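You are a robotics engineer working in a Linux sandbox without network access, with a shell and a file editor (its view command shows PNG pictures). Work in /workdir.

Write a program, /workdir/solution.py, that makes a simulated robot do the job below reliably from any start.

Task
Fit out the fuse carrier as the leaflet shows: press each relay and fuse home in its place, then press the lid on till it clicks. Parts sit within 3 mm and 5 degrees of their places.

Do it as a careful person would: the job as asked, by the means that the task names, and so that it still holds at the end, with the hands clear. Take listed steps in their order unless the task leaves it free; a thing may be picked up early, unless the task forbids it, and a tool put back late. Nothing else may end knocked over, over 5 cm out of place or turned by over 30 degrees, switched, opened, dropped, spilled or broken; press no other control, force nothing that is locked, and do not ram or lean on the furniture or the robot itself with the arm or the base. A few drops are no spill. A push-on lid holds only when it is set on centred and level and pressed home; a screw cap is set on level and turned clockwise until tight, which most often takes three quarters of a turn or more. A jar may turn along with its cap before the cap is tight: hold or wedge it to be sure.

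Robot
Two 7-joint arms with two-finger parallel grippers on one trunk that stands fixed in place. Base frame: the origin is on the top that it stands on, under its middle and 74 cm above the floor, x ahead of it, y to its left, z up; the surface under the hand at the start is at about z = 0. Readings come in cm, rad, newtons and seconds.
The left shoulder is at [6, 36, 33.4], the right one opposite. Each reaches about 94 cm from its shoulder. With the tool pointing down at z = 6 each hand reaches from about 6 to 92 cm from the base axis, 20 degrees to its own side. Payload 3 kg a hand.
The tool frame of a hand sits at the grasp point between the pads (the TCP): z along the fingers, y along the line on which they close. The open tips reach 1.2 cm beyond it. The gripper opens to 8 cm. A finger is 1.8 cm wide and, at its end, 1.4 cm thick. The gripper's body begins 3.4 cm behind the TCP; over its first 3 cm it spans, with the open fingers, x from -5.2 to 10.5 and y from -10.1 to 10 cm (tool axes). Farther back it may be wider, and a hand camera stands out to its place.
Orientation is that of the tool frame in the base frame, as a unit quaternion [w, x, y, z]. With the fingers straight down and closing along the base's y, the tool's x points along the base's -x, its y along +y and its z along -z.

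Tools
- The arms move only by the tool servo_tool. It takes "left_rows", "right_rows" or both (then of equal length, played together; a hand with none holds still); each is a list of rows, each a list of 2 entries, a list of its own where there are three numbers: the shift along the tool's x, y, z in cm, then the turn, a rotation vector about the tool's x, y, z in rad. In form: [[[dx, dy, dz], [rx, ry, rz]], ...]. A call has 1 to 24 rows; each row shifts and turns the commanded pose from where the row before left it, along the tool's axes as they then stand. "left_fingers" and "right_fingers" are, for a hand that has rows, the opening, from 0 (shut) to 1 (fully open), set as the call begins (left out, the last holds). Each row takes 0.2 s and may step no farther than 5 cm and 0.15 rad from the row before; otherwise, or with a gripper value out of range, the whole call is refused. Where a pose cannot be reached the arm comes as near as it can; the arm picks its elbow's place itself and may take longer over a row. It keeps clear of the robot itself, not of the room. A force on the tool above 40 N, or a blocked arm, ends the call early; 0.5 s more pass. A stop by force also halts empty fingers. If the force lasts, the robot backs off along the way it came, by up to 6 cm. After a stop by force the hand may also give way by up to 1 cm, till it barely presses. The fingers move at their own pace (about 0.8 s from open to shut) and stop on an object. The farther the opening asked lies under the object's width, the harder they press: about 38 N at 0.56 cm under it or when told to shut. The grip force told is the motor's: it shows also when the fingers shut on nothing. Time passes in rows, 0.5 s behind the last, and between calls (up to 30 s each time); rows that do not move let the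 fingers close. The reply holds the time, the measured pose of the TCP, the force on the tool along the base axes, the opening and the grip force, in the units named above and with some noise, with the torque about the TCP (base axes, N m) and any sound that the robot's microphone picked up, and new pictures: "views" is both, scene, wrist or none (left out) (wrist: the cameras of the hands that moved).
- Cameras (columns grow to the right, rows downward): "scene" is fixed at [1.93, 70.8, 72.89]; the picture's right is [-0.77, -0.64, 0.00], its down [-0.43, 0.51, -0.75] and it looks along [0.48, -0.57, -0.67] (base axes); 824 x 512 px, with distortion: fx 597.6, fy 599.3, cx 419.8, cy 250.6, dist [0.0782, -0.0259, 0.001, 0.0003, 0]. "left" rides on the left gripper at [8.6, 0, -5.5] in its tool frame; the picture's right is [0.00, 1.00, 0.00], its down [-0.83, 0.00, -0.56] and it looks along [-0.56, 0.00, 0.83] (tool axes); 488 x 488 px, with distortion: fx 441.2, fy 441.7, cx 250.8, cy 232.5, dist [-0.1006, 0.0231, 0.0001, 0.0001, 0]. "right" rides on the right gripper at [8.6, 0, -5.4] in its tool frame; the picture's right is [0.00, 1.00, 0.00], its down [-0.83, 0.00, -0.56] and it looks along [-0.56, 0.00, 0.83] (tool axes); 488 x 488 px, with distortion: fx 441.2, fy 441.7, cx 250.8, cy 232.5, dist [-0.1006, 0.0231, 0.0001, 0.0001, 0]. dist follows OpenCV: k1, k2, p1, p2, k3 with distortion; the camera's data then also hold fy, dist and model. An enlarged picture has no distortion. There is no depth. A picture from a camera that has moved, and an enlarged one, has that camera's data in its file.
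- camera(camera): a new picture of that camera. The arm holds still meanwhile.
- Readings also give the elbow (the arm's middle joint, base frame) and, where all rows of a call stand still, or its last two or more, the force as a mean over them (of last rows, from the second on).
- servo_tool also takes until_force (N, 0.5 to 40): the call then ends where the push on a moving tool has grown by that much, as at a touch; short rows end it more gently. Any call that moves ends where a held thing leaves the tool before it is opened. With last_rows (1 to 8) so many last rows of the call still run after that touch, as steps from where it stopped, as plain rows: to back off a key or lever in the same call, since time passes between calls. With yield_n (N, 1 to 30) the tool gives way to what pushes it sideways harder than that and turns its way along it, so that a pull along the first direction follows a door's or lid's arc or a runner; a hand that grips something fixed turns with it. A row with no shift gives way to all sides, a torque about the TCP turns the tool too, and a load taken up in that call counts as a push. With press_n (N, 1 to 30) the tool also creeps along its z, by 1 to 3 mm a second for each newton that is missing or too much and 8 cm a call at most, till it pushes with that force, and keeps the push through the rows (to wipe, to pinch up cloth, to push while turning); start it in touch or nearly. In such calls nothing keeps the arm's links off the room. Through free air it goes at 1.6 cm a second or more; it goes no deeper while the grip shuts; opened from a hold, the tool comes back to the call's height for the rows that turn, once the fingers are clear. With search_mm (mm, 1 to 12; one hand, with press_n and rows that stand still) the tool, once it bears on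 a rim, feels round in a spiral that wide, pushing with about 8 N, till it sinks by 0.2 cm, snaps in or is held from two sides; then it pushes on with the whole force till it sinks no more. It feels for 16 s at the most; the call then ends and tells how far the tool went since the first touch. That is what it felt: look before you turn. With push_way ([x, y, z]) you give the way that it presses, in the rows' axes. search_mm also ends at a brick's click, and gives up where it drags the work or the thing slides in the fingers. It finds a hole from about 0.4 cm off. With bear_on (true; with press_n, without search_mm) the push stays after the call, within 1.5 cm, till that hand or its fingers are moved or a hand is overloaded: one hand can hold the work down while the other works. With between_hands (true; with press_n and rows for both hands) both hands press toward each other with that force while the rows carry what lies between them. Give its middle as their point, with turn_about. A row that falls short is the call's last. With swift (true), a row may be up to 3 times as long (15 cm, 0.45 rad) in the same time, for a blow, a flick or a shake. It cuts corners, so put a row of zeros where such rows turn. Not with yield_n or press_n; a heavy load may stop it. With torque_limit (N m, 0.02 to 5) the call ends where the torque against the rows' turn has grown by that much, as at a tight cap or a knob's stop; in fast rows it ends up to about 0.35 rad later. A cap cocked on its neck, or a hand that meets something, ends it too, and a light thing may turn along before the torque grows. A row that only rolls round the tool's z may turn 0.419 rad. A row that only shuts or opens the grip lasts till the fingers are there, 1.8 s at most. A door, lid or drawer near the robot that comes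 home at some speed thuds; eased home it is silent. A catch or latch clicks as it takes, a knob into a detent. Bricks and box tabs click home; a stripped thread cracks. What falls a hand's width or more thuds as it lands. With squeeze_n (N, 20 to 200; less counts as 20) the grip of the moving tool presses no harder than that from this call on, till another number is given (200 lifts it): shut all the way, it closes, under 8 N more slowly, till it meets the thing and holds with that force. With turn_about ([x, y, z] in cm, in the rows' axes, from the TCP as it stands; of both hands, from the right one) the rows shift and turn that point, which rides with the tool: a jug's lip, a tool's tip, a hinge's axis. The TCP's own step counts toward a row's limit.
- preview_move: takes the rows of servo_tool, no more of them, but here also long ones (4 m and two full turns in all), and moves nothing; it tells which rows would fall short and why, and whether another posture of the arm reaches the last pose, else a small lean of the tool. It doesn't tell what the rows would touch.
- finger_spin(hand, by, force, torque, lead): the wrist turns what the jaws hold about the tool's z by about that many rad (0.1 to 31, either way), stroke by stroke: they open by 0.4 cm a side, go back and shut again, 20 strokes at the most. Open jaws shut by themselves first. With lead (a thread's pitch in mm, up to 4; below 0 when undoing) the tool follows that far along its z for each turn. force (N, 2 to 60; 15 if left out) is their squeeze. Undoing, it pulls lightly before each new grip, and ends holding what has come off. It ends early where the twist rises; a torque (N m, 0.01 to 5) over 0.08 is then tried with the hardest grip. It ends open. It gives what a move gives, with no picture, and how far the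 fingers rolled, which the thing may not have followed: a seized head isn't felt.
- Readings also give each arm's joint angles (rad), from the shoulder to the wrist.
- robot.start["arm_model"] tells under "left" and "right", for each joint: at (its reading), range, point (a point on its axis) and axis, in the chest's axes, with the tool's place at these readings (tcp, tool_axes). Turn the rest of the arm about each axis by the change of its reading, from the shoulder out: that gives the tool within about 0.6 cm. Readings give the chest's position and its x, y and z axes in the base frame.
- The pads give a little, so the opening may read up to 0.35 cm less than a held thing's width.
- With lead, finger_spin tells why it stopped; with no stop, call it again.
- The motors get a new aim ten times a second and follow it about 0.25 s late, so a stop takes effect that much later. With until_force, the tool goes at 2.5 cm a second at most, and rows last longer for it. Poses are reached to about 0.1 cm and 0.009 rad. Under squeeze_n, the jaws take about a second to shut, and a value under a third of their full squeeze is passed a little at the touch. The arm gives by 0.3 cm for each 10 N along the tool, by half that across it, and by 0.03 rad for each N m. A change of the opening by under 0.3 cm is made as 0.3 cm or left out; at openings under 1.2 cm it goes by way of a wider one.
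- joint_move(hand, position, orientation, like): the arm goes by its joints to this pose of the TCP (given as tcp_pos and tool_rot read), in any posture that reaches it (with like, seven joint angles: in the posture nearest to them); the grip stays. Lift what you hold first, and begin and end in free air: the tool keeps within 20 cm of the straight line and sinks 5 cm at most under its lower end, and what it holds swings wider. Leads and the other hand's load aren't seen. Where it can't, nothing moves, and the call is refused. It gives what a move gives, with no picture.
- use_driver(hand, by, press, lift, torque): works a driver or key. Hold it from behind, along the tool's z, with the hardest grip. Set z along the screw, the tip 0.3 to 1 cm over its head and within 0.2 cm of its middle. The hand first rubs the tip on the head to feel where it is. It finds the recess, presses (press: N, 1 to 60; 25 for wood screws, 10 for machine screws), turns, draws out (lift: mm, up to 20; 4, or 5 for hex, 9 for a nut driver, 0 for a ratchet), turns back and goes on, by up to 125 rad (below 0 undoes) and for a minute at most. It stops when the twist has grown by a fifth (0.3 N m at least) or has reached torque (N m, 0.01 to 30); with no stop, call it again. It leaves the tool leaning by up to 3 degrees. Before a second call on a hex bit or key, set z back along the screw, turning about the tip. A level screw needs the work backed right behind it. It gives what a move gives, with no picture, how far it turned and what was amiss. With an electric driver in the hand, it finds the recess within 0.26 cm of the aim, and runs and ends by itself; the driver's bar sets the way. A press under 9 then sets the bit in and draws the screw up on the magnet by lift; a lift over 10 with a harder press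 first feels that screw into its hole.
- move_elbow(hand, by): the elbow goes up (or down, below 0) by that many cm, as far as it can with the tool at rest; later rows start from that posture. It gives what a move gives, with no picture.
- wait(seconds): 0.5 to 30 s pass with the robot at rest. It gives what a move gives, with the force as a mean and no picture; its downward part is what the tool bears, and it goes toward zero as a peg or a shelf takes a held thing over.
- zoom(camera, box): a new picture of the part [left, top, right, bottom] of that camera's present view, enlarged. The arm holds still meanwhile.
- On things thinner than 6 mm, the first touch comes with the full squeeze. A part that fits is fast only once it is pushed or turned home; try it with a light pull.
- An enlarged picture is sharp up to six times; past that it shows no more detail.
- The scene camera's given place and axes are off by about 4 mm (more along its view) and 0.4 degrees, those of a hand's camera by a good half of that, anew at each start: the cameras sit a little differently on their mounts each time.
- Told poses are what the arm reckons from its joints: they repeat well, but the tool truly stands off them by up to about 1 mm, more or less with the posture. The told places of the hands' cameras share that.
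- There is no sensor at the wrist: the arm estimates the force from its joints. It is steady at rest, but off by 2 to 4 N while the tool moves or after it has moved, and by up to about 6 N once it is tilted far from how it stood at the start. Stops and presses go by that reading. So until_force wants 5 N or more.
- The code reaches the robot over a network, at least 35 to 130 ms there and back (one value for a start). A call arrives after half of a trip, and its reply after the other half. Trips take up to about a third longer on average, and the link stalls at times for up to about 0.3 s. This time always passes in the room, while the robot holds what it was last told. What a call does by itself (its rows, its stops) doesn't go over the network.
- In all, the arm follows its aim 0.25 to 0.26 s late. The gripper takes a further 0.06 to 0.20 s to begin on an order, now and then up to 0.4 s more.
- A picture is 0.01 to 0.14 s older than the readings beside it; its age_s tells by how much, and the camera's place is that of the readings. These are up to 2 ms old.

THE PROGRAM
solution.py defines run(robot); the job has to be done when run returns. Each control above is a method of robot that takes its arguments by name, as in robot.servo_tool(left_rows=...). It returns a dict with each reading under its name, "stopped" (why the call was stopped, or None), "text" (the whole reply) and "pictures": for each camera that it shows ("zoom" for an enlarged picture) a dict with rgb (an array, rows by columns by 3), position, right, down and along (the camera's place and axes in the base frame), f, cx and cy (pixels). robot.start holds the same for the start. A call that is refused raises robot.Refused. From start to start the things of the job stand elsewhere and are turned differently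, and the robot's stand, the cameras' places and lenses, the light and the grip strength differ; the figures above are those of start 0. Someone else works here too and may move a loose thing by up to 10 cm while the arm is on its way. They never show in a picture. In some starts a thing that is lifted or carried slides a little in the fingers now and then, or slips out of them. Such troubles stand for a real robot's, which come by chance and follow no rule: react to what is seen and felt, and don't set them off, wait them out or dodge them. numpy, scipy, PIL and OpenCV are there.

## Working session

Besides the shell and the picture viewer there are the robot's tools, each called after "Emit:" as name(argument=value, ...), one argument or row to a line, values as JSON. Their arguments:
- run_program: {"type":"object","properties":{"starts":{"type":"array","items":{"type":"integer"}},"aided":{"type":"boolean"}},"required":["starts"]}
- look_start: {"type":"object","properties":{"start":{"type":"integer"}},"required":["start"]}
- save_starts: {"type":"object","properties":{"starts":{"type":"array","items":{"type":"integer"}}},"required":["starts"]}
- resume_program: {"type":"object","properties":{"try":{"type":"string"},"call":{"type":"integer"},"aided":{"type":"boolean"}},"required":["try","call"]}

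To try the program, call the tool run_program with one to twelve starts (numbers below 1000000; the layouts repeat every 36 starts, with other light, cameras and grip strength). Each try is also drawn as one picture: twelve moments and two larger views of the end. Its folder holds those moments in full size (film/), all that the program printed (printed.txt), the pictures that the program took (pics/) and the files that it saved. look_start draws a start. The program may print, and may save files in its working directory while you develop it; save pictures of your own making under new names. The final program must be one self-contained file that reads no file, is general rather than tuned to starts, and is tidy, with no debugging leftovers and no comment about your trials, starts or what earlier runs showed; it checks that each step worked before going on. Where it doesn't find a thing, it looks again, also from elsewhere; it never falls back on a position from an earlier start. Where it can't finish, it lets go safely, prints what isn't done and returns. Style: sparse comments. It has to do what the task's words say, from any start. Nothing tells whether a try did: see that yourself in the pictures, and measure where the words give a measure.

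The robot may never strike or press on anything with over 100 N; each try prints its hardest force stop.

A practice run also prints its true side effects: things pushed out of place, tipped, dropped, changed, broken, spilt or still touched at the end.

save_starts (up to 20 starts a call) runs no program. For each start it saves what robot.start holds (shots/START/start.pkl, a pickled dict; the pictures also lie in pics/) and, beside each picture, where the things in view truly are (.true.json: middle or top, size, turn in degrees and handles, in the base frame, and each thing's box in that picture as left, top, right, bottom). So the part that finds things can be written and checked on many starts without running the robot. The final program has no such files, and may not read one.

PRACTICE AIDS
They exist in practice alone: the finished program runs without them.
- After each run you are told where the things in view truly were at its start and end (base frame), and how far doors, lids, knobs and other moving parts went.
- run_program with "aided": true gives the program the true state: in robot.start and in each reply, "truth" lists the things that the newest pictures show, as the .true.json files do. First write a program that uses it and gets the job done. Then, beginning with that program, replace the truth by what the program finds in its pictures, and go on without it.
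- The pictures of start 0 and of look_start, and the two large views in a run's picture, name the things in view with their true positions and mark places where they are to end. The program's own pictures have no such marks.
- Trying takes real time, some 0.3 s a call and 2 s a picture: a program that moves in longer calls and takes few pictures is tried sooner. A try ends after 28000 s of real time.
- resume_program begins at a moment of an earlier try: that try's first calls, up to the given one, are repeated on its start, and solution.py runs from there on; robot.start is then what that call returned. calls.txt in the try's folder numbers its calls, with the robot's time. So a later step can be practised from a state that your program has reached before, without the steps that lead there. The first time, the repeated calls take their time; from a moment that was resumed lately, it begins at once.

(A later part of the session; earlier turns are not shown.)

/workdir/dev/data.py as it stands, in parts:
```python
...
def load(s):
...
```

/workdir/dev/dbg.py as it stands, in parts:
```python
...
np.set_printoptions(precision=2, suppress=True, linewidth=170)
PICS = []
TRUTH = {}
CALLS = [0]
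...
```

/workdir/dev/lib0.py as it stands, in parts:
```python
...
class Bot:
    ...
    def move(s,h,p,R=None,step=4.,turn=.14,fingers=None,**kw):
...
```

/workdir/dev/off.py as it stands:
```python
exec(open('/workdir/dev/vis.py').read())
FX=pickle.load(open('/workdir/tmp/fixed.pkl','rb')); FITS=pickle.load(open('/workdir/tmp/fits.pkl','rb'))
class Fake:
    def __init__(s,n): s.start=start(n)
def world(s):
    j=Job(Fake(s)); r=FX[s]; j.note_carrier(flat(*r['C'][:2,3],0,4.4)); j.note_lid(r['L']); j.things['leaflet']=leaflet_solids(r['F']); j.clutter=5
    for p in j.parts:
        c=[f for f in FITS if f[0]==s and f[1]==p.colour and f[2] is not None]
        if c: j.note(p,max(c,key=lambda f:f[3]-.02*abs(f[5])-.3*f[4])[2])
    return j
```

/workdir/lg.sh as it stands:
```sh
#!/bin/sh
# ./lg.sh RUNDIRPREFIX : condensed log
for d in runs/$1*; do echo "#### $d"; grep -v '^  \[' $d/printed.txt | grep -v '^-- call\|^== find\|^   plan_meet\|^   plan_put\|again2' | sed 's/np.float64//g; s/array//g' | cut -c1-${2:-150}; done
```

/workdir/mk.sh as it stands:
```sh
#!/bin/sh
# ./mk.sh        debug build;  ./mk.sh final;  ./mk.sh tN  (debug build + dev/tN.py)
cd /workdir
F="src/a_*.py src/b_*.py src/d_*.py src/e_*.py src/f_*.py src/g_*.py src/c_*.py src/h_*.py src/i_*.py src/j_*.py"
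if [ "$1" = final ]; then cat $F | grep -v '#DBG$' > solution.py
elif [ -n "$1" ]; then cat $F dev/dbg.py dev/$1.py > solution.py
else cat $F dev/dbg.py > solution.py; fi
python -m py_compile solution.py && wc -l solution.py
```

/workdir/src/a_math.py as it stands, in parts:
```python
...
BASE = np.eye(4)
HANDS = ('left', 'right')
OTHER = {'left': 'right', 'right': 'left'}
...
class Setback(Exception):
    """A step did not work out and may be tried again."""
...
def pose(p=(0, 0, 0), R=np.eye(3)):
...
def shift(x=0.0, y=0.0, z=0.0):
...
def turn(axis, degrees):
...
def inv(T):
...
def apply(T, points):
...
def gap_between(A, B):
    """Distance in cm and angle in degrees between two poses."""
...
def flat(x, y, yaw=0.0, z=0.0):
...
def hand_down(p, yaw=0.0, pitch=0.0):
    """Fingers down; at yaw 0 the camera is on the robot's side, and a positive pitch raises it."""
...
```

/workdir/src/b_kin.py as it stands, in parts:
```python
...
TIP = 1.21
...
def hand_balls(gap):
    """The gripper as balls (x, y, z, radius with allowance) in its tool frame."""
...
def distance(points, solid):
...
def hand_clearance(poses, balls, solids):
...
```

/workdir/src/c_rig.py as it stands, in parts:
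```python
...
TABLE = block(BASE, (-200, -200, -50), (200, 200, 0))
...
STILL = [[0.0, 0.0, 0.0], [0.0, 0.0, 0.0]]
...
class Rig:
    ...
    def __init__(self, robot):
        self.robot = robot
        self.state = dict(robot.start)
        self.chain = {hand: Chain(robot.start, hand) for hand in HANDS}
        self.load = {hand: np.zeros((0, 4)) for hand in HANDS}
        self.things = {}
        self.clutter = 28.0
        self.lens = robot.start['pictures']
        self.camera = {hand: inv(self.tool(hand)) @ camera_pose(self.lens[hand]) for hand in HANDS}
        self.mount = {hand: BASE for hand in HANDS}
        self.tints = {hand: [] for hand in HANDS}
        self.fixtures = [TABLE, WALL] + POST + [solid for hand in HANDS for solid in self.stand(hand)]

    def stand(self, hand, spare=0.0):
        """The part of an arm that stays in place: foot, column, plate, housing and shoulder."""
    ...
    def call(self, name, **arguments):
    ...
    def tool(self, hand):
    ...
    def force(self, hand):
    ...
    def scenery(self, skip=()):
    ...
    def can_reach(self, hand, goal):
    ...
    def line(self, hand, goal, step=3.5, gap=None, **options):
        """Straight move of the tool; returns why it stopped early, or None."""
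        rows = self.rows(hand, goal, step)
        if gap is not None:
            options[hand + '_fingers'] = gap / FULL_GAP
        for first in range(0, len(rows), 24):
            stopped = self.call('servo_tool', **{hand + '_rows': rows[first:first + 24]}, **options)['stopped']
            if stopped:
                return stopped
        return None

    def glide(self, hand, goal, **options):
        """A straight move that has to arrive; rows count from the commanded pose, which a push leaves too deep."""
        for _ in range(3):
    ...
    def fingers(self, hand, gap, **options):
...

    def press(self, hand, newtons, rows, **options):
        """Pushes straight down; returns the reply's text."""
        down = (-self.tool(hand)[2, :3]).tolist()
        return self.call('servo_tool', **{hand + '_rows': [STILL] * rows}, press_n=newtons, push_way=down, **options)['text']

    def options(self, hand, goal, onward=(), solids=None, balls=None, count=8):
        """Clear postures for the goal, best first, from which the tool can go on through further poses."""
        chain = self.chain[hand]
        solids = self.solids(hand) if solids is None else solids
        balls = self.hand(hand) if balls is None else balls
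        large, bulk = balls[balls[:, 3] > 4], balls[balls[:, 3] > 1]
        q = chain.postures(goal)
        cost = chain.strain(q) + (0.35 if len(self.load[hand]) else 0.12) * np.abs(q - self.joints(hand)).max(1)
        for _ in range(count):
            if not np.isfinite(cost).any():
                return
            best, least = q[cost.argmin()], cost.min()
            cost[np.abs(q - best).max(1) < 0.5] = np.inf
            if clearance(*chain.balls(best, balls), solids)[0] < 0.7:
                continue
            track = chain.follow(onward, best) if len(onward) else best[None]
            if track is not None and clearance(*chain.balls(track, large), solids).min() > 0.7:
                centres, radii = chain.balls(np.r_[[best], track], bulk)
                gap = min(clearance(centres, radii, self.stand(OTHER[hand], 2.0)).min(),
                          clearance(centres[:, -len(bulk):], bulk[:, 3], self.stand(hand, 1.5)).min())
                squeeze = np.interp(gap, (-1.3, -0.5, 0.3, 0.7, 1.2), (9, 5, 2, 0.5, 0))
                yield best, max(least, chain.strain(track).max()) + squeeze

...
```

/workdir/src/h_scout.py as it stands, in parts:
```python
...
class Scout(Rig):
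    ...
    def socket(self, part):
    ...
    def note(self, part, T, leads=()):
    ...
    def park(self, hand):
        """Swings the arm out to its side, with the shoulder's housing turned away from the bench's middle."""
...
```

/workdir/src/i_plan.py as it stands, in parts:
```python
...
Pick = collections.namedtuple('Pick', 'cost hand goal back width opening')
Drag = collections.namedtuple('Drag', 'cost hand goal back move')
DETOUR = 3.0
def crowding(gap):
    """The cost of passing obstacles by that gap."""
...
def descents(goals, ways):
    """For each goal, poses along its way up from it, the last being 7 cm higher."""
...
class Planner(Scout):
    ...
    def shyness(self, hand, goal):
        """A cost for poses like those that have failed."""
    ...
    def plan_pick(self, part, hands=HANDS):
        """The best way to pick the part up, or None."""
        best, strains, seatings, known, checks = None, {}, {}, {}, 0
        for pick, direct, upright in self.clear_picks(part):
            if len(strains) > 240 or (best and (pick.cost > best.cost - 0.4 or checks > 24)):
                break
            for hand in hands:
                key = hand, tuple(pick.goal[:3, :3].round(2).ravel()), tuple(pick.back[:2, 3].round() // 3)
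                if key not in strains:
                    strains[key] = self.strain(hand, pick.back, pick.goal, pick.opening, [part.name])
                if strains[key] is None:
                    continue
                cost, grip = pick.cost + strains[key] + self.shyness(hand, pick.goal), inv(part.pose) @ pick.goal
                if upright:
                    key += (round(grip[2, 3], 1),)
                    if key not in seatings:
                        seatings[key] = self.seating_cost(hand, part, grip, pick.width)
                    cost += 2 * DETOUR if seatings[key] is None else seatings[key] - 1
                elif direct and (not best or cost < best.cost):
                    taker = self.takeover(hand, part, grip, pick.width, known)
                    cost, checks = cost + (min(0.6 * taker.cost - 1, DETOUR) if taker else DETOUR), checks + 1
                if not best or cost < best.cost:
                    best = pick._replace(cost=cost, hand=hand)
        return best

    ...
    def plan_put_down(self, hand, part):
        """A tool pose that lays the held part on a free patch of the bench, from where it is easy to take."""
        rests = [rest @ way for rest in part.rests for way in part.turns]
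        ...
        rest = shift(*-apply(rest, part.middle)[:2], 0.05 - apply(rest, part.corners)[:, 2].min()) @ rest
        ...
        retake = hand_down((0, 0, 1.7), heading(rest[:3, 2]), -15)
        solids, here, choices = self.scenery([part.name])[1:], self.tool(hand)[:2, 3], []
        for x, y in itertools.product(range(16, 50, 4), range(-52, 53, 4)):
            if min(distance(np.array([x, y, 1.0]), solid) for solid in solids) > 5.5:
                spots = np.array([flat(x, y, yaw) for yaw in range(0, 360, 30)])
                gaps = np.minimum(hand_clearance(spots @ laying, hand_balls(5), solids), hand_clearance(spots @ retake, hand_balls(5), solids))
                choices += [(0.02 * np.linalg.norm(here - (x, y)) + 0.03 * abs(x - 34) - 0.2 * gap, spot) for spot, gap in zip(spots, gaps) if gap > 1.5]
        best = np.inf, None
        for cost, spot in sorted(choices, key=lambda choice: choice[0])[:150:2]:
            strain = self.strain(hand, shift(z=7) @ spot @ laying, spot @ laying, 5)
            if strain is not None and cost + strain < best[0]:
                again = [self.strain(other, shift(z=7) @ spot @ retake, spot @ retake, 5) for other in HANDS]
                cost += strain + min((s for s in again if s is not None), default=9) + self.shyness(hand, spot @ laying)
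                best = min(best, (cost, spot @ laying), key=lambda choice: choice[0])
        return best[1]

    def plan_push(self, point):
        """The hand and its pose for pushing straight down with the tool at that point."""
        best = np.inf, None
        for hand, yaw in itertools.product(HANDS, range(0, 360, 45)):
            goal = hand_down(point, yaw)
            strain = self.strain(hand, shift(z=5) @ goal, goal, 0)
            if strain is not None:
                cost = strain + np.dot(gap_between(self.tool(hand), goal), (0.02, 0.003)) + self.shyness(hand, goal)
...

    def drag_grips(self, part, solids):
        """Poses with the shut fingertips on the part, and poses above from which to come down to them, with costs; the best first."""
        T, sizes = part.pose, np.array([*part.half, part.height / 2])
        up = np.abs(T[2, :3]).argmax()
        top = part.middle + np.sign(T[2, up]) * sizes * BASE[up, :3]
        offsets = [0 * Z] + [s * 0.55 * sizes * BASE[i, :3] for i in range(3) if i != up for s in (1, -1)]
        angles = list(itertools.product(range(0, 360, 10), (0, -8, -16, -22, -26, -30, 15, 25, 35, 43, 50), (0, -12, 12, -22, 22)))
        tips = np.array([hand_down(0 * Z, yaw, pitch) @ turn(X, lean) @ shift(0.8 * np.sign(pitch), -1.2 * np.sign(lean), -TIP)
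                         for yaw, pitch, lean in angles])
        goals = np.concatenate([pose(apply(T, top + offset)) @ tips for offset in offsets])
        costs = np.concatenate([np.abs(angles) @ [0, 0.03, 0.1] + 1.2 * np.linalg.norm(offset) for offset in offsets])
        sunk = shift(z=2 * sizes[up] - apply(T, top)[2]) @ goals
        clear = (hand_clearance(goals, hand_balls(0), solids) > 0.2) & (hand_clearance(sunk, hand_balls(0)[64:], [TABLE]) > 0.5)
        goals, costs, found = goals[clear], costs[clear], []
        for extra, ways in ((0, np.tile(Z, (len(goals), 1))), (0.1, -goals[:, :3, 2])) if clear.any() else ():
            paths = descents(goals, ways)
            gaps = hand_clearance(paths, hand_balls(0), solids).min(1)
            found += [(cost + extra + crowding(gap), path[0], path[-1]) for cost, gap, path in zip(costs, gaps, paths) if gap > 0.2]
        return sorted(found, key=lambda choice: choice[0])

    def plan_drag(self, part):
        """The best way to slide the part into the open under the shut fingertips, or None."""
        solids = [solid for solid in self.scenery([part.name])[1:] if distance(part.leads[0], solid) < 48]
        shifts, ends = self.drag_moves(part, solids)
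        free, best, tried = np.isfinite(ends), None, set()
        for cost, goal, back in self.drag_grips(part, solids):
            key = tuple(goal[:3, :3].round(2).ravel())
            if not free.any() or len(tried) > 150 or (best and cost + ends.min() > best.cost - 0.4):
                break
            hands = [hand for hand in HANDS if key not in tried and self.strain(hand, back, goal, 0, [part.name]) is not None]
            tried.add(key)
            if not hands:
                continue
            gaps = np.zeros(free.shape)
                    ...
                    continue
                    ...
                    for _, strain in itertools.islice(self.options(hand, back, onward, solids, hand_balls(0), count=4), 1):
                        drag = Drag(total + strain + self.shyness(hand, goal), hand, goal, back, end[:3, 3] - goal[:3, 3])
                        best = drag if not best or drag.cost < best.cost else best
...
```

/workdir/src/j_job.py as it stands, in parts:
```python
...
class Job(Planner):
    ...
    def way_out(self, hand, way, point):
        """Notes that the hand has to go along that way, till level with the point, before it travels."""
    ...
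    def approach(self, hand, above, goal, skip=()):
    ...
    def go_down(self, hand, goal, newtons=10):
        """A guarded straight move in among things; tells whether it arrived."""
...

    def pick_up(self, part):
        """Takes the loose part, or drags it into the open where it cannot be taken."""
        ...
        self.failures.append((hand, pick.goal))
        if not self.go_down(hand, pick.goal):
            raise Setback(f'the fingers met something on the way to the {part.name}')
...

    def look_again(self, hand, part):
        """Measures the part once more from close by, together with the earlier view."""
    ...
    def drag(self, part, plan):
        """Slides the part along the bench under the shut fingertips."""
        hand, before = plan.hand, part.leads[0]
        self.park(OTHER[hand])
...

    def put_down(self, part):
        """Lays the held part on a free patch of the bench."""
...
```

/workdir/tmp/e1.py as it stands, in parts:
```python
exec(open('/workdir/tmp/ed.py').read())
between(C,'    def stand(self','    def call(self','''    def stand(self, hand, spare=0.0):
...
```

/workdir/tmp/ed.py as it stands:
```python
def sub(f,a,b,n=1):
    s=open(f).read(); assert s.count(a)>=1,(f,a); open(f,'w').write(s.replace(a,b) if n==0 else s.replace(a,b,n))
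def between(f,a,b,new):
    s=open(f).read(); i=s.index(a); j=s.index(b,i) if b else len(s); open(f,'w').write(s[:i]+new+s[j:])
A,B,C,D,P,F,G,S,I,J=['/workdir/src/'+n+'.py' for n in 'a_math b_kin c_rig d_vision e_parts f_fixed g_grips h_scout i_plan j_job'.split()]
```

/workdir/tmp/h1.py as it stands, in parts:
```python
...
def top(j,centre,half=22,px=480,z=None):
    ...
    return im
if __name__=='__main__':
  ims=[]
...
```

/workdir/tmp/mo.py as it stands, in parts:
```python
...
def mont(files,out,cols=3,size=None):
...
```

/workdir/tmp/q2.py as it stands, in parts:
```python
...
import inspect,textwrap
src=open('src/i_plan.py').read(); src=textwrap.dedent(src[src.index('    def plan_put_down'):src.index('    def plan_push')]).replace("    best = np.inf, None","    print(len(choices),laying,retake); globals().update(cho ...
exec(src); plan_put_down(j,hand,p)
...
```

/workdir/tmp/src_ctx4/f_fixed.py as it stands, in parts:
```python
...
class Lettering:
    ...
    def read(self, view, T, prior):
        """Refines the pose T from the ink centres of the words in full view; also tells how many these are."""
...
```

View /workdir/tmp/m.png

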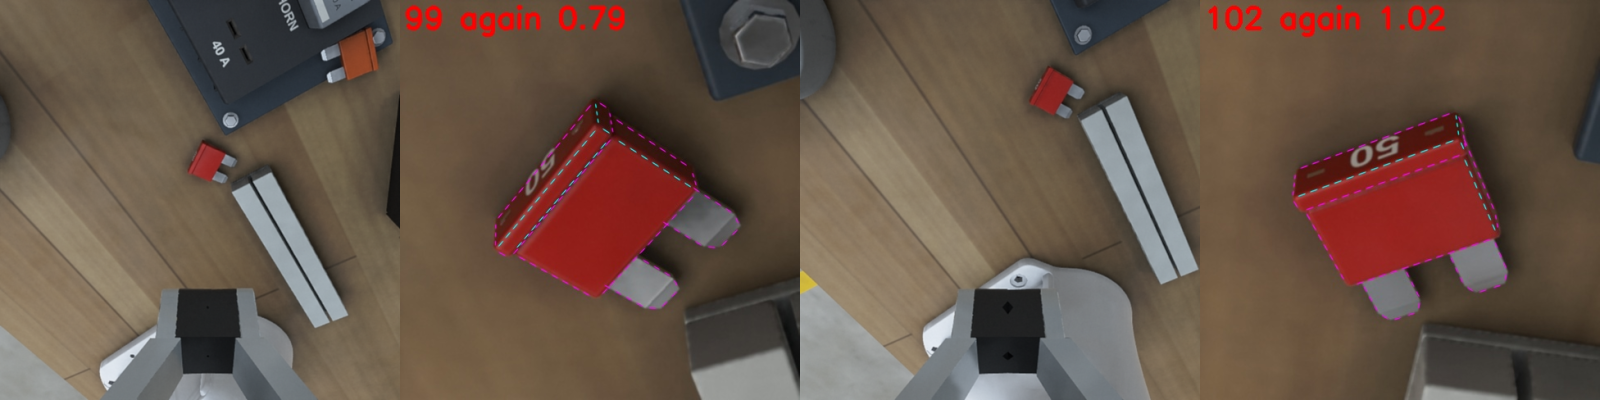

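```bash
cd /workdir; cat > tmp/e2.py <<'X'
exec(open('/workdir/tmp/ed.py').read())
sub(C,"        self.tints = {hand: [] for hand in HANDS}\n","        self.tints = {hand: [] for hand in HANDS}\n        self.drift = {hand: 0.0 for hand in HANDS}\n")
sub(C,'''            if stopped:
                return stopped
        return None
''','''            if stopped:
                return stopped
        if 'press_n' not in options:
            self.drift[hand] = float(np.clip(self.force(hand)[2], -2, 6))
        return None
''')
between(C,"    def press(self","    def options",'''    def pushing(self, hand, newtons):
        """The options for a push straight down, on top of what the force read in free air."""
        return {'press_n': min(newtons + self.drift[hand], 30), 'push_way': (-self.tool(hand)[2, :3]).tolist()}

    def press(self, hand, newtons, rows, **options):
        """Pushes straight down; returns the reply's text."""
        return self.call('servo_tool', **{hand + '_rows': [STILL] * rows}, **self.pushing(hand, newtons), **options)['text']

''')
sub(I,"'cost hand goal back move')","'cost hand goal back move opening')")
sub(I,"hand, goal, back, end[:3, 3] - goal[:3, 3])","hand, goal, back, end[:3, 3] - goal[:3, 3], 0)")
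sub(I,"    def plan_drag(self, part):","    def plan_drag(self, part, hands=HANDS):")
sub(I,'''            hands = [hand for hand in HANDS if key not in tried and self.strain(hand, back, goal, 0, [part.name]) is not None]
            tried.add(key)
            if not hands:
''','''            able = [hand for hand in hands if key not in tried and self.strain(hand, back, goal, 0, [part.name]) is not None]
            tried.add(key)
            if not able:
''')
sub(I,'''                for hand in hands:
                    for _, strain in itertools.islice(self.options(hand, back, onward, solids, hand_balls(0), count=4), 1):
                        drag = Drag(total + strain + self.shyness(hand, goal), hand,''','''                for hand in able:
                    for _, strain in itertools.islice(self.options(hand, back, onward, solids, hand_balls(0), count=4), 1):
                        strain += self.shyness(hand, goal) + 0.02 * min(gap_between(self.tool(hand), goal)[1], 40)
                        drag = Drag(total + strain, hand,''')
between(I,"        solids, here, choices = self.scenery([part.name])[1:]","    def plan_push",'''        solids, here, choices = self.scenery([part.name])[1:], self.tool(hand)[:2, 3], []
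        for x, y in itertools.product(range(12, 50, 3), range(-54, 55, 3)):
            room = min(distance(np.array([x, y, 1.0]), solid) for solid in solids)
            if room > 3.5:
                spots = np.array([flat(x, y, yaw) for yaw in range(0, 360, 30)])
                gaps, later = (hand_clearance(spots @ T, hand_balls(5), solids) for T in (laying, retake))
                costs = (0.02 * np.linalg.norm(here - (x, y)) + 0.03 * abs(x - 34) + 0.4 * max(5.5 - room, 0)
                         + crowding(0.4 * gaps) + 2 * crowding(0.4 * later))
                choices += list(zip(costs[gaps > 0.8], spots[gaps > 0.8]))
        best, found = (np.inf, None), 0
        for cost, spot in sorted(choices, key=lambda choice: choice[0]):
            if found > 40 or cost > best[0] - 1:
                break
            strain = self.strain(hand, shift(z=7) @ spot @ laying, spot @ laying, 5)
            found += strain is not None
            if strain is not None and cost + strain < best[0]:
                again = [self.strain(other, shift(z=7) @ spot @ retake, spot @ retake, 5) for other in HANDS]
                cost += strain + min((s for s in again if s is not None), default=9) + self.shyness(hand, spot @ laying)
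                best = min(best, (cost, spot @ laying), key=lambda choice: choice[0])
        return best[1]

''')
between(J,"    def pick_up(self","        if not self.go_down(hand, pick.goal)",'''    def close_in(self, part, plan, planner):
        """Brings a hand over the loose part, then looks and plans again till the plan holds; returns that plan."""
        for _ in range(3):
            if plan is None:
                raise Setback(f'the {part.name} cannot be reached')
            hand = plan.hand
            self.park(OTHER[hand])
            self.fingers(hand, plan.opening)
            self.approach(hand, plan.back, plan.goal, [part.name])
            self.look_again(hand, part)
            plan = planner(part, [hand]) or planner(part)
            if plan and plan.hand == hand and np.less(gap_between(self.tool(hand), plan.back), (3.5, 25)).all():
                self.glide(hand, plan.back, gap=plan.opening)
                self.failures.append((hand, plan.goal))
                return plan
        raise Setback(f'found no steady way to the {part.name}')

    def pick_up(self, part):
        """Takes the loose part, or drags it into the open where it cannot be taken."""
        pick = self.plan_pick(part)
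        drag = self.plan_drag(part) if pick is None or pick.cost > 8 else None
        if drag and (pick is None or drag.cost + 2.5 < pick.cost):
            return self.drag(part, self.close_in(part, drag, self.plan_drag))
        pick = self.close_in(part, pick, self.plan_pick)
        hand = pick.hand
''')
between(J,"        hand, before = plan.hand, part.leads[0]","    def put_down",'''        hand, goal = plan.hand, plan.goal
        self.go_down(hand, pose((plan.back - goal)[:3, 3] / 14) @ goal)
        self.press(hand, 6, 5)
        if not -0.7 < self.tool(hand)[2, 3] - goal[2, 3] < 0.45:
            raise Setback(f'the fingers did not land on the {part.name}')
        end = pose(plan.move) @ self.tool(hand)
        if not self.can_reach(hand, end):
            raise Setback(f'the {hand} arm cannot drag the {part.name} that way')
        self.way_out(hand, Z, plan.back[:3, 3])
        self.note(part, None, [part.leads[0] + plan.move, part.leads[0]])
        self.line(hand, end, step=0.45, **self.pushing(hand, 6))

''')
X
python tmp/e2.py; ./mk.sh; python tmp/q1.py; head -7 tmp/q2.py > tmp/q3.py; python tmp/q3.py | tail -5
```

```text
2153 solution.py
[array([ 12.33, -25.21,   0.44])]
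left 5.5 [ 0.  11.5] [-0.38 -0.32 -0.87] [ 12.59 -24.53   2.33] gap [np.float64(5.0), np.float64(0.7)] 0.56 1.8
left 6.3 [2.59 9.66] [-0.25 -0.43 -0.87] [ 12.61 -24.55   2.33] gap [np.float64(5.0), np.float64(0.84)] 0.56 2.4
left 7.6 [ 0.  11.5] [-0.29 -0.45 -0.85] [ 11.75 -24.29   2.53] gap [np.float64(5.0), np.float64(0.88)] 0.58 3.6
[array([ 16.82, -41.28,   0.46])]
right 7.2 [ 5.   -8.66] [-0.71  0.37 -0.6 ] [ 18.26 -40.91   2.53] gap [np.float64(5.0), np.float64(1.09)] 0.7 1.5
right 7.9 [ 5.   -8.66] [-0.37  0.71 -0.6 ] [ 16.91 -42.26   2.53] gap [np.float64(5.0), np.float64(1.23)] 0.7 1.6
right 9.0 [ 5.   -8.66] [-0.55  0.54 -0.63] [ 17.06 -42.54   2.44] gap [np.float64(5.0), np.float64(0.5)] 1.09 1.6
[-0.99  0.    0.12] [ 0.  0. -1.]
[[-0.49  0.87  0.07 35.85]
 [ 0.86  0.5  -0.1  48.25]
 [-0.12  0.01 -0.99  1.7 ]
 [ 0.    0.    0.    1.  ]] 1.55771655
```

```bash
cd /workdir; (python tmp/g5.py 0 > tmp/g5_0.txt &  python tmp/g5.py 1 > tmp/g5_1.txt; wait); cat tmp/g5_0.txt tmp/g5_1.txt | sort -n | sed 's/np.float64//g; s/array//g' | cut -c1-170
```

```text
1 red [47.63 -8.15  0.44] tilt 89 pick None drag ('left', 7.9, ([-12.56,  -7.25]), ([ 0.13,  0.42, -0.9 ])) 1.1
2 orange [ 29.09 -11.73   1.05] tilt 86 pick None drag ('left', 5.5, ([-5.75, -9.96]), ([-0.22,  0.13, -0.97])) 3.0
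2 red [ 15.78 -13.53   0.41] tilt 90 pick None drag ('left', 2.0, ([-6.06, -3.5 ]), ([ 0., -0., -1.])) 16.1
3 orange [ 34.33 -23.14   0.45] tilt 90 pick 8.2 drag ('left', 2.2, ([5.5, 0. ]), ([ 0.,  0., -1.])) 3.0
3 red [ 11.35 -20.86   0.44] tilt 90 pick 8.9 drag ('left', 2.6, ([1.42, 5.31]), ([-0.09, -0.26, -0.96])) 3.3
5 green [27.12  2.91  1.99] tilt 90 pick None drag ('right', 2.5, ([-9.96,  5.75]), ([ 0.,  0., -1.])) 7.9
5 orange [ 12.26 -24.59   0.46] tilt 90 pick None drag ('left', 4.6, ([ 0., 10.]), ([-0.32, -0.38, -0.87])) 2.1
7 green [ 12.4  -19.54   1.84] tilt 84 pick 12.6 drag ('left', 10.6, ([-8.66,  5.  ]), ([-0.14, -0.24, -0.96])) 8.9
7 orange [  2.2  -19.2    0.45] tilt 89 pick 9.5 drag ('left', 6.0, ([6.06, 3.5 ]), ([-0.11, -0.45, -0.89])) 6.8
7 red [ 24.04 -29.29   0.41] tilt 90 pick 8.9 drag ('left', 3.2, ([ 3.46, -2.  ]), ([-0.21, -0.37, -0.91])) 10.8
9 blue [32.19  4.43  0.82] tilt 73 pick 9.1 drag ('right', 2.9, ([1.81, 6.76]), ([ 0.,  0., -1.])) 8.1
9 orange [ 16.9  -41.29   0.43] tilt 90 pick None drag ('right', 7.2, ([ 5.  , -8.66]), ([-0.71,  0.37, -0.6 ])) 1.8
9 red [ 15.85 -24.85   0.43] tilt 90 pick None drag ('left', 2.9, ([-2.59,  9.66]), ([-0.13, -0.35, -0.93])) 2.4
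10 grey [27.87 12.93  2.01] tilt 90 pick None drag ('right', 2.3, ([-9.96,  5.75]), ([ 0.,  0., -1.])) 7.9
11 green [37.46 -2.66  1.69] tilt 90 pick None drag ('left', 4.6, ([  5.69, -21.25]), ([ 0.,  0., -1.])) 5.3
13 orange [9.43 0.7  0.43] tilt 90 pick None drag ('right', 5.0, ([2.2 , 8.21]), ([-0.25, -0.43, -0.87])) 3.5
13 red [25.95 -8.76  0.75] tilt 78 pick None drag ('left', 3.0, ([ 5.  , -8.66]), ([ 0.,  0., -1.])) 10.3
14 blue [40.65  0.64  0.45] tilt 90 pick None drag ('right', 4.2, ([ 0. , 17.5]), ([-0.25, -0.04, -0.97])) 1.2
15 red [22.28  5.5   0.72] tilt 90 pick None drag ('right', 3.6, ([-5.75,  9.96]), ([ 0.,  0., -1.])) 2.6
16 grey [28.01 23.2   2.02] tilt 90 pick None drag ('right', 3.0, ([9.19, 9.19]), ([ 0.,  0., -1.])) 7.6
17 red [38.09 -3.59  0.75] tilt 82 pick None drag ('right', 4.7, ([ 0., 22.]), ([-0.26,  0.  , -0.97])) 1.6
19 orange [37.26 -4.92  0.85] tilt 85 pick None drag ('left', 2.5, ([ 1.81, -6.76]), ([ 0.,  0., -1.])) 2.6
20 blue [35.68 -1.72  0.42] tilt 90 pick None drag ('left', 4.8, ([ -0. , -17.5]), ([-0.26,  0.  , -0.97])) 1.4
21 blue [9.33 3.78 0.45] tilt 90 pick None drag ('right', 3.8, ([2.75, 4.76]), ([-0.42,  0.07, -0.91])) 1.4
22 blue [ 37.45 -11.26   0.74] tilt 88 pick None drag ('left', 4.1, ([  2.98, -11.11]), ([-0.26,  0.  , -0.97])) 1.7
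22 grey [20.61 26.73  1.41] tilt 90 pick 9.3 drag ('right', 2.6, ([-5.  , -8.66]), ([-0.09,  0.26, -0.96])) 6.9
22 red [ 21.75 -16.57   0.66] tilt 94 pick 9.6 drag ('left', 1.6, ([-6.76,  1.81]), ([ 0.,  0., -1.])) 5.6
24 blue [ 37.72 -13.51   0.72] tilt 90 pick None drag ('left', 4.2, ([ 0., 10.]), ([-0.26,  0.  , -0.97])) 1.4
24 orange [ 22.51 -21.44   0.75] tilt 89 pick None drag ('left', 3.2, ([-9.96,  5.75]), ([ 0.,  0., -1.])) 1.7
24 red [ 37.77 -34.33   0.42] tilt 90 pick 12.4 drag ('left', 1.6, ([-5.5,  0. ]), ([ 0.,  0., -1.])) 6.9
25 blue [ 21.79 -16.67   1.02] tilt 90 pick None drag ('left', 4.3, ([  3.36, -12.56]), ([ 0.,  0., -1.])) 4.0
27 green [10.16 25.02  1.4 ] tilt 90 pick None drag ('right', 9.1, ([ 2.59, -9.66]), ([-0.37,  0.46, -0.8 ])) 2.0
29 orange [22.29  4.8   0.7 ] tilt 91 pick None drag ('right', 4.1, ([-9.66,  2.59]), ([ 0.26, -0.  , -0.97])) 6.3
30 grey [11.34 22.57  1.4 ] tilt 90 pick None drag ('right', 2.9, ([-0. , -8.5]), ([-0.15,  0.41, -0.9 ])) 3.9
30 red [  7.76 -24.43   0.42] tilt 90 pick None drag None 0.6
31 blue [ 22.42 -10.94   0.77] tilt 81 pick None drag ('left', 2.0, ([-7.36, -4.25]), ([ 0.,  0., -1.])) 2.3
33 orange [14.26 -8.71  0.45] tilt 90 pick None drag ('left', 3.2, ([-6.06, -3.5 ]), ([-0.,  0., -1.])) 5.5
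33 red [  8.35 -16.63   0.45] tilt 89 pick 9.2 drag ('left', 1.8, ([0., 4.]), ([-0.,  0., -1.])) 11.2
34 blue [32.52 -5.52  0.74] tilt 87 pick None drag ('left', 5.7, ([ 3.36, 12.56]), ([-0.26,  0.  , -0.97])) 1.3
34 green [17.38 -3.84  1.68] tilt 85 pick None drag ('right', 4.6, ([-7.25, 12.56]), ([-0.21, -0.18, -0.96])) 12.3
35 orange [42.11 -2.56  0.46] tilt 89 pick None drag ('right', 4.7, ([-1.42, -5.31]), ([ 0.,  0., -1.])) 1.1
```

```bash
cd /workdir; python - <<'X'
import json,glob,numpy as np
rows=[]
for s in range(36):
    d={}
    for f in glob.glob(f'shots/{s}/pics/*.true.json'):
        t=json.load(open(f)); t=t if isinstance(t,list) else t.get('things',t)
        for x in t: d[x['name']]=x
    for n,x in d.items():
        if 'fuse carrier' in n or 'leaflet' in n: continue
        c=np.array(x.get('centre') or x.get('middle'))
        r=min(np.hypot(c[0]-6.5,c[1]-s_*35.4) for s_ in (1,-1))
        if r<15: rows.append((round(r,1),s,n,c.tolist(),x.get('turn') or x.get('yaw')))
for r in sorted(rows): print(r)
X
cat > tmp/q4.py <<'X'
exec(open('/workdir/tmp/h1.py').read().split("if __name__")[0])
ims=[]
for s,c in ((30,'red'),(27,'green'),(7,'orange'),(7,'green'),(11,'orange'),(26,'red')):
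    j=world(s)
    for p in j.parts:
        if p.colour==c: break
        j.note(p,j.socket(p))
    if not p.leads: continue
    im=top(j,p.leads[0],18,380); cv2.putText(im,f'{s} {c}',(5,20),0,.7,(0,0,255),2); ims.append(im)
mont(ims,'tmp/m.png',3)
X
python tmp/q4.py
```

```text
(np.float64(10.9), 27, 'green fan relay', [9.5, 24.9, 1.4], -10.0)
(np.float64(11.8), 5, 'orange maxi fuse', [12.9, -25.5, 0.4], -114.0)
(np.float64(12.0), 9, 'orange maxi fuse', [17.2, -40.8, 0.4], -22.0)
(np.float64(12.7), 34, 'yellow fuel relay', [8.8, 22.9, 1.4], -121.0)
(np.float64(13.1), 11, 'orange maxi fuse', [16.9, -27.4, 0.4], -86.0)
(np.float64(13.8), 30, 'grey horn relay', [10.7, 22.3, 1.4], 30.0)
(np.float64(14.1), 9, 'red maxi fuse', [15.5, -24.6, 0.4], 51.0)
(np.float64(14.8), 17, 'grey horn relay', [14.3, 22.8, 1.4], 20.0)
(np.float64(14.9), 19, 'grey horn relay', [13.8, 22.4, 1.4], -161.0)
(np.float64(14.9), 20, 'yellow fuel relay', [5.0, 20.6, 1.4], 139.0)
```

View /workdir/tmp/m.png

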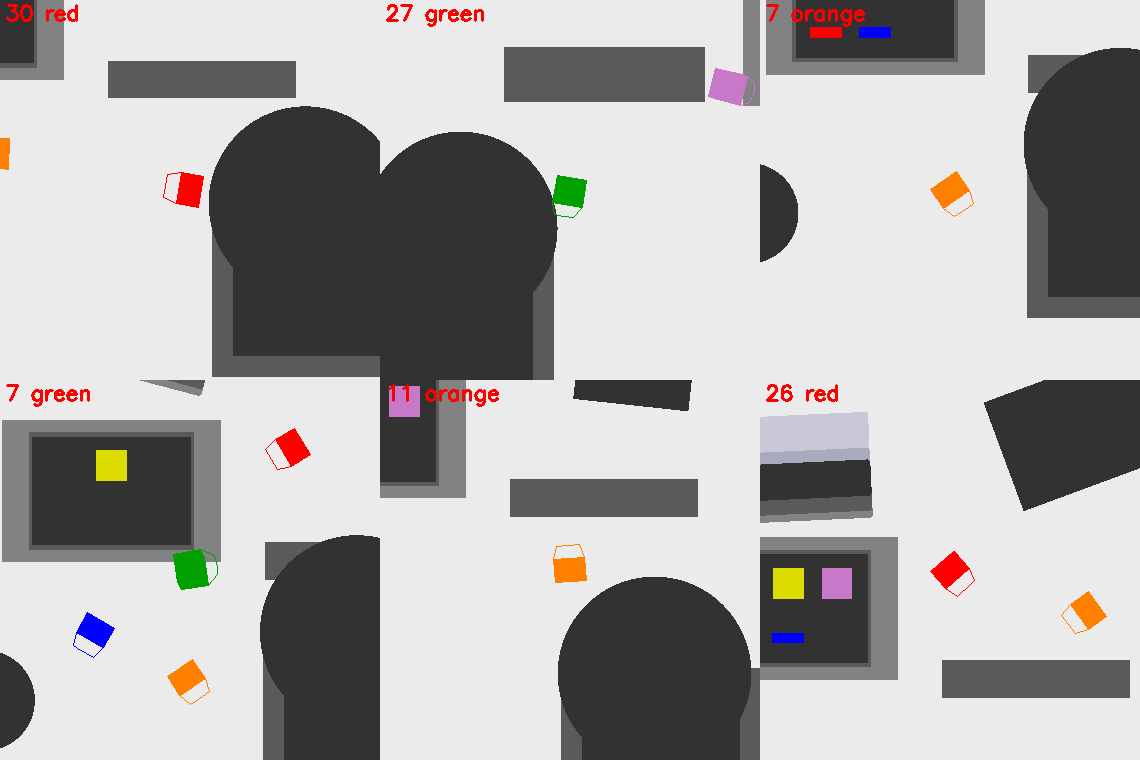

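```bash
cd /workdir; cat > tmp/q5.py <<'X'
exec(open('/workdir/dev/off.py').read())
j=world(30); p=[p for p in j.parts if p.colour=='red'][0]
print(p.pose, [ (f[2][:3,3],f[3]) for f in FITS if f[0]==30 and f[1]=='red' and f[2] is not None])
rng=np.random.default_rng(0)
A=np.c_[rng.uniform(0,360,60000),rng.uniform(-40,65,60000),rng.uniform(-35,35,60000)]
tips=np.array([hand_down(0*Z,y,pi)@turn(X,l)@shift(0.8*np.sign(pi),-1.2*np.sign(l)*(abs(l)>3),-TIP) for y,pi,l in A])
b=hand_balls(0); b2=b.copy(); b2[104:108,3]+=.4; b2[108:110,3]-=.2; b2[:64,3]+=.3
for r in (10.5,11,11.5,12):
    G=shift(6.5+1.2,-35.4+r,0.8)@tips
    tb=hand_clearance(G,b[64:],[TABLE]); G=G[tb>0.2]; a=A[tb>0.2]; tb=tb[tb>0.2]
    g=hand_clearance(G,b2,j.stand('right')); o=np.argsort(-g)[:60]
    print('r',r)
    n=0
    for i in o:
        s=[j.strain(h,G[i]@shift(z=-8),G[i],0,[p.name]) for h in HANDS]
        if n<2 or (any(x is not None for x in s) and n<6): n+=1; print('  ',a[i].round(),round(g[i],2),round(tb[i],2),hand_clearance(G[i],b,j.scenery([p.name])[1:]).round(2),s)
X
python tmp/q5.py
```

```text
[[  0.     0.99  -0.17   7.94]
 [ -0.    -0.17  -0.99 -23.37]
 [ -1.     0.     0.     0.42]
 [  0.     0.     0.     1.  ]] [(array([  7.94, -23.37,   0.42]), np.float64(1.0310627661762282))]
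r 10.5
   [59. 55. 24.] -0.05 0.22 -0.58 [None, None]
   [56. 56. 16.] -0.19 0.21 -0.67 [np.float64(6.49655189844372), np.float64(4.802751485913302)]
   [104.  54. -25.] -0.24 0.22 -1.28 [None, np.float64(5.133662051659978)]
   [ 95.  55. -20.] -0.28 0.23 -1.2 [np.float64(6.707648945386124), np.float64(5.217878816444728)]
   [ 94.  55. -20.] -0.29 0.23 -1.2 [np.float64(6.670298107826727), np.float64(5.235319008037054)]
   [55. 53. 23.] -0.29 0.38 -0.49 [None, np.float64(5.4803814673176925)]
r 11
   [59. 55. 24.] 0.45 0.22 -0.64 [None, None]
   [110.  54. -21.] 0.3 0.33 -0.58 [None, None]
   [56. 56. 16.] 0.29 0.21 -0.67 [np.float64(4.646620795938446), np.float64(2.91769005505691)]
   [104.  54. -25.] 0.25 0.22 -1.28 [None, np.float64(3.294988989827267)]
   [55. 53. 23.] 0.21 0.38 -0.42 [None, np.float64(3.5930866876773706)]
   [ 95.  55. -20.] 0.21 0.23 -1.2 [np.float64(4.857981274474322), np.float64(3.36553496065158)]
r 11.5
   [59. 55. 24.] 0.95 0.22 -0.54 [None, None]
   [67. 55. 21.] 0.79 0.23 -0.71 [None, None]
   [104.  54. -25.] 0.74 0.22 -1.28 [None, np.float64(1.453093139905638)]
   [55. 53. 23.] 0.71 0.38 -0.42 [None, np.float64(1.7065910288325743)]
   [ 95.  55. -20.] 0.69 0.23 -1.2 [None, np.float64(1.5254980184674403)]
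   [ 94.  55. -20.] 0.68 0.23 -1.2 [np.float64(3.0167210168797185), np.float64(1.5596995570256345)]
r 12
   [59. 55. 24.] 1.45 0.22 -0.64 [None, None]
   [67. 55. 21.] 1.29 0.23 -1.07 [None, None]
   [104.  54. -25.] 1.22 0.22 -1.28 [None, np.float64(0.501015064165139)]
   [66. 56. -6.] 1.18 0.24 -0.64 [np.float64(1.265000596581091), np.float64(0.47102486038157587)]
   [ 95.  55. -20.] 1.18 0.23 -1.2 [None, np.float64(0.5388990969399066)]
   [ 94.  55. -20.] 1.17 0.23 -1.2 [np.float64(1.947420799505892), np.float64(0.4584412354335775)]
```

```bash
cd /workdir; cat > tmp/q5.py <<'X'
exec(open('/workdir/dev/off.py').read())
j=world(30); p=[p for p in j.parts if p.colour=='red'][0]
rng=np.random.default_rng(0); N=90000
A=np.c_[rng.uniform(0,360,N),rng.uniform(-40,65,N),rng.uniform(-35,35,N)]
tips=np.array([hand_down(0*Z,y,pi)@turn(X,l)@shift(0.8*np.sign(pi),-1.2*np.sign(l)*(abs(l)>3),-TIP) for y,pi,l in A])
b=hand_balls(0); b2=b.copy(); b2[104:108,3]+=.4; b2[108:110,3]-=.2; b2[:64,3]+=.3
for c in ((0,1.0),(1.1,0.3),(-1.1,0.3),(0,.3)):
    G=pose(apply(p.pose,(0,*c))*[1,1,0]+0.8*Z)@tips
    tb=hand_clearance(G,b[64:],[TABLE]); G=G[tb>0.2]; a=A[tb>0.2]; tb=tb[tb>0.2]
    g=hand_clearance(G,b2,j.stand('right')); G=G[g>-.3]; a=a[g>-.3]; tb=tb[g>-.3]; g=g[g>-.3]
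    if not len(G): continue
    g2=hand_clearance(G,b,j.scenery([p.name])[1:]); o=np.argsort(-np.minimum(g,g2+.2))[:40]
    print('r',c)
    n=0
    for i in o:
        s=[j.strain(h,G[i]@shift(z=-8),G[i],0,[p.name]) for h in HANDS]
        if n<2 or (any(x is not None for x in s) and n<6): n+=1; print('  ',a[i].round(),round(g[i],2),round(tb[i],2),g2[i].round(2),s)
X
python tmp/q5.py
```

```text
r (0, 1.0)
   [88. 56. -4.] 0.17 0.24 -0.03 [None, None]
   [90. 56. -5.] 0.11 0.29 -0.09 [None, None]
   [51. 51. 23.] -0.02 0.5 -0.22 [None, np.float64(4.298090276526317)]
   [36. 55. -4.] -0.03 0.3 -0.13 [np.float64(3.595328884635596), np.float64(3.5950548024479283)]
   [52. 51. 22.] 0.03 0.52 -0.23 [None, np.float64(4.074577852232316)]
   [56. 52. 22.] -0.03 0.54 -0.24 [None, np.float64(4.46199212262879)]
r (1.1, 0.3)
   [117.  56.   9.] 0.7 0.21 0.45 [None, None]
   [120.  54.   7.] 0.59 0.46 0.39 [None, None]
   [233. -29. -28.] 0.57 0.24 0.5 [np.float64(1.689920407771304), None]
   [35. 47. 25.] 0.56 0.38 0.33 [np.float64(2.7662443617431176), np.float64(1.9019659126304262)]
   [233. -28. -28.] 0.47 0.27 0.57 [np.float64(1.739160596570247), None]
   [32. 49. 24.] 0.47 0.47 0.47 [np.float64(1.9364774033131296), np.float64(1.2538752049531834)]
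r (-1.1, 0.3)
   [125.  55.   6.] 0.87 0.38 0.69 [None, None]
   [124.  54.   5.] 0.81 0.47 0.61 [None, None]
   [47. 46. 25.] 0.56 0.39 0.36 [None, np.float64(2.3188930705542043)]
   [43. 46. 25.] 0.55 0.4 0.36 [None, np.float64(1.5139532302675305)]
   [79. 53. -4.] 0.51 0.6 0.31 [None, np.float64(2.4412900926366543)]
   [82. 53. -4.] 0.51 0.59 0.31 [None, np.float64(2.4736945786910023)]
r (0, 0.3)
   [125.  55.   6.] 0.75 0.38 0.6 [None, None]
   [124.  54.   5.] 0.72 0.47 0.52 [None, None]
   [232. -29. -26.] 0.42 0.43 0.24 [np.float64(1.6021127262503452), None]
   [43. 46. 25.] 0.42 0.4 0.22 [None, np.float64(2.665905372630639)]
   [35. 47. 25.] 0.41 0.38 0.22 [np.float64(2.223774490916754), np.float64(1.1898919746821268)]
   [32. 53.  3.] 0.43 0.55 0.19 [np.float64(2.6603213793586744), np.float64(2.6501931056374635)]
```

```bash
cd /workdir; cat > tmp/e3.py <<'X'
exec(open('/workdir/tmp/ed.py').read())
between(I,"    def drag_grips(self","    def plan_drag",'''    def drag_grips(self, part, solids):
        """Yields poses with the shut fingertips on the part, and poses from which to come down to them; the best first."""
        T, sizes = part.pose, np.array([*part.half, part.height / 2])
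        up = np.abs(T[2, :3]).argmax()
        top = part.middle + np.sign(T[2, up]) * sizes * BASE[up, :3]
        plain = list(itertools.product(range(0, 360, 10), (0, -8, -16, -24, 15, 25, 35), (0, -12, 12), *3 * [(0,)]))
        odd = np.random.default_rng(0).uniform((0, -34, -28, -1, -1, -1), (360, 56, 28, 1, 1, 1), (60000, 6))
        angles, offsets = np.hsplit(np.r_[plain, odd], 2)
        offsets = np.clip(1.1 * offsets, -0.72, 0.72) * sizes * (np.arange(3) != up)
        goals = np.tile(BASE, (len(angles), 1, 1))
        goals[:, :3, :3] = Rotation.from_euler('ZYX', angles + [0, 180, 0], degrees=True).as_matrix()
        corners = np.c_[np.clip(angles[:, 1:] / 6, -1, 1) * [-0.8, 1.2], np.full(len(angles), TIP)]
        goals[:, :3, 3] = apply(T, top + offsets) - np.einsum('nij,nj->ni', goals[:, :3, :3], corners)
        costs = np.abs(angles) @ [0, 0.03, 0.1] + 1.4 * np.linalg.norm(offsets, axis=1)
        balls, heap, sink = hand_balls(0), [], shift(z=2 * sizes[up] - apply(T, top)[2])
        for some in np.array_split(np.argsort(costs), len(costs) // 600):
            while heap and heap[0][0] < costs[some[0]]:
                yield heapq.heappop(heap)[2:]
            above = hand_clearance(sink @ goals[some], balls[64:], [TABLE])
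            clear = (above > 0.3) & (hand_clearance(goals[some], balls, solids) > 0.2)
            some, above = some[clear], above[clear]
            for j, ways in enumerate((np.tile(Z, (len(some), 1)), -goals[some, :3, 2])) if len(some) else ():
                paths = descents(goals[some], ways)
                gaps = hand_clearance(paths, balls, solids).min(1)
                totals = costs[some] + 0.1 * j + crowding(gaps) + 0.4 * crowding(above)
                for i, cost, path in zip(some[gaps > 0.2], totals[gaps > 0.2], paths[gaps > 0.2]):
                    heapq.heappush(heap, (cost, (i, j), cost, path[0], path[-1]))
        while heap:
            yield heapq.heappop(heap)[2:]

''')
sub(I,"            key = tuple(goal[:3, :3].round(2).ravel())\n            if not free","            key = tuple((goal[:2, :3] * 7).round().ravel())\n            if not free")
X
python tmp/e3.py; ./mk.sh; python tmp/q1.py; cat > tmp/q6.py <<'X'
exec(open('/workdir/dev/off.py').read())
for s,c in ((30,'red'),(27,'green'),(7,'orange'),(7,'green'),(2,'red'),(1,'red'),(13,'orange'),(14,'blue'),(34,'blue'),(5,'green')):
    j=world(s)
    for p in j.parts:
        if p.colour==c: break
        j.note(p,j.socket(p))
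    t=time.process_time(); d=j.plan_drag(p)
    print(s,c,d and (d.hand,round(float(d.cost),1),d.move[:2],d.goal[:3,2],apply(inv(p.pose),apply(d.goal,TIP*Z))),round(time.process_time()-t,1))
X
python tmp/q6.py | sed 's/array//g'
```

```text
2163 solution.py
[array([ 12.33, -25.21,   0.44])]
left 5.9 [ 0.  11.5] [-0.41 -0.29 -0.86] [ 12.57 -24.18   2.34] gap [np.float64(5.0), np.float64(1.01)] 0.49 4.4
left 6.7 [ 0.  11.5] [-0.16 -0.49 -0.86] [ 13.71 -24.71   2.35] gap [np.float64(5.0), np.float64(1.26)] 0.36 7.1
right 7.0 [ 0.  11.5] [-0.68 -0.44 -0.59] [ 12.88 -24.09   2.25] gap [np.float64(5.0), np.float64(0.78)] 0.53 7.5
[array([ 16.82, -41.28,   0.46])]
right 6.1 [ -0. -10.] [-0.42  0.69 -0.59] [ 18.34 -42.     2.27] gap [np.float64(5.0), np.float64(1.29)] 0.59 2.7
right 6.5 [ -0. -10.] [-0.78  0.17 -0.6 ] [ 18.25 -41.38   2.29] gap [np.float64(5.0), np.float64(0.94)] 0.73 3.0
right 7.7 [ -0. -10.] [-0.71  0.41 -0.58] [ 18.06 -40.61   2.34] gap [np.float64(5.0), np.float64(0.75)] 0.53 3.0
30 red ('right', 7.9, ([1.42, 5.31]), ([-0.35, -0.75, -0.57]), ([-1.29,  0.74,  1.13])) 2.8
27 green ('right', 6.5, ([ -0., -10.]), ([-0.31,  0.47, -0.82]), ([ 0.88, -1.96,  1.04])) 3.0
7 orange ('left', 9.8, ([3.46, 2.  ]), ([-0.  , -0.07, -1.  ]), ([-0.5 , -0.54,  0.26])) 3.6
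7 green ('left', 10.6, ([-8.66,  5.  ]), ([-0.14, -0.24, -0.96]), ([0.39, 1.8 , 0.86])) 6.6
2 red ('left', 2.0, ([-6.06, -3.5 ]), ([ 0., -0., -1.]), ([-0.45,  0.  ,  1.08])) 9.3
1 red ('right', 6.6, ([-13.86,  -8.  ]), ([ 0.03, -0.06, -1.  ]), ([-0.51,  1.16, -0.38])) 2.7
13 orange ('left', 4.8, ([ 2.2 , -8.21]), ([-0.81,  0.09, -0.58]), ([-1.1 ,  0.  ,  1.27])) 3.8
14 blue ('right', 4.2, ([ 0. , 17.5]), ([-0.25, -0.04, -0.97]), ([-0.66, -0.26,  1.81])) 0.4
34 blue ('left', 5.7, ([ 3.36, 12.56]), ([-0.26,  0.  , -0.97]), ([-0.49,  0.78,  1.25])) 0.5
5 green ('right', 2.5, ([-9.96,  5.75]), ([ 0.,  0., -1.]), ([-0.  , -1.4 ,  1.43])) 1.3
```

```bash
cd /workdir; python - <<'X'
exec(open('/workdir/tmp/ed.py').read())
sub(I,"            if not free.any() or len(tried) > 150 or (best and cost + ends.min() > best.cost - 0.4):","            if not free.any() or len(tried) > 450 or (best and cost + ends.min() + len(tried) / 80 > best.cost - 0.4):")
s=open('dev/dbg.py').read()
s=s.replace("PICS = []\n","""import builtins
LOG = open('log.txt', 'w')
def print(*a, **k):
    builtins.print(*a, file=LOG, flush=True, **k)
    s = ' '.join(map(str, a))
    if s.startswith(('Trying again', 'Giving up', 'Not fitted', 'All parts')): builtins.print(s.replace('Trying again: ', '')[:70])
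    if 'passed its limit' in s: builtins.print('FS', s[:40])
PICS = []
""",1)
open('dev/dbg.py','w').write(s)
open('lg.sh','w').write('''#!/bin/sh
# ./lg.sh RUNDIRPREFIX : condensed log
for d in runs/$1; do echo "#### $d"; f=$d/log.txt; [ -f $f ] || f=$d/printed.txt; grep -v '^  \\[' $f | grep -v '^== find\\|^   plan_meet\\|again2' | sed 's/np.float64//g; s/array//g' | cut -c1-${2:-150}; done
''')
X
./mk.sh; python tmp/q6.py | sed 's/array//g'; df -h /workdir | tail -1; du -sh runs
```

```text
2170 solution.py
30 red ('right', 7.9, ([1.42, 5.31]), ([-0.35, -0.75, -0.57]), ([-1.29,  0.74,  1.13])) 2.6
27 green ('right', 6.5, ([ -0., -10.]), ([-0.31,  0.47, -0.82]), ([ 0.88, -1.96,  1.04])) 2.5
7 orange ('left', 6.0, ([6.06, 3.5 ]), ([-0.11, -0.45, -0.89]), ([-1.02, -1.3 ,  0.82])) 5.5
7 green ('left', 10.6, ([-8.66,  5.  ]), ([-0.14, -0.24, -0.96]), ([0.39, 1.8 , 0.86])) 3.5
2 red ('left', 2.0, ([-6.06, -3.5 ]), ([ 0., -0., -1.]), ([-0.45,  0.  ,  1.08])) 4.6
1 red ('right', 6.6, ([-13.86,  -8.  ]), ([ 0.03, -0.06, -1.  ]), ([-0.51,  1.16, -0.38])) 2.1
13 orange ('left', 4.8, ([ 2.2 , -8.21]), ([-0.81,  0.09, -0.58]), ([-1.1 ,  0.  ,  1.27])) 2.4
14 blue ('right', 4.2, ([ 0. , 17.5]), ([-0.25, -0.04, -0.97]), ([-0.66, -0.26,  1.81])) 0.4
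34 blue ('left', 5.7, ([ 3.36, 12.56]), ([-0.26,  0.  , -0.97]), ([-0.49,  0.78,  1.25])) 0.5
5 green ('right', 2.8, ([-9.96,  5.75]), ([ 0.,  0., -1.]), ([-0.  , -1.4 ,  1.43])) 1.2
/dev/vda        252G  2.7G   79G   4% /
1.1G	runs
```

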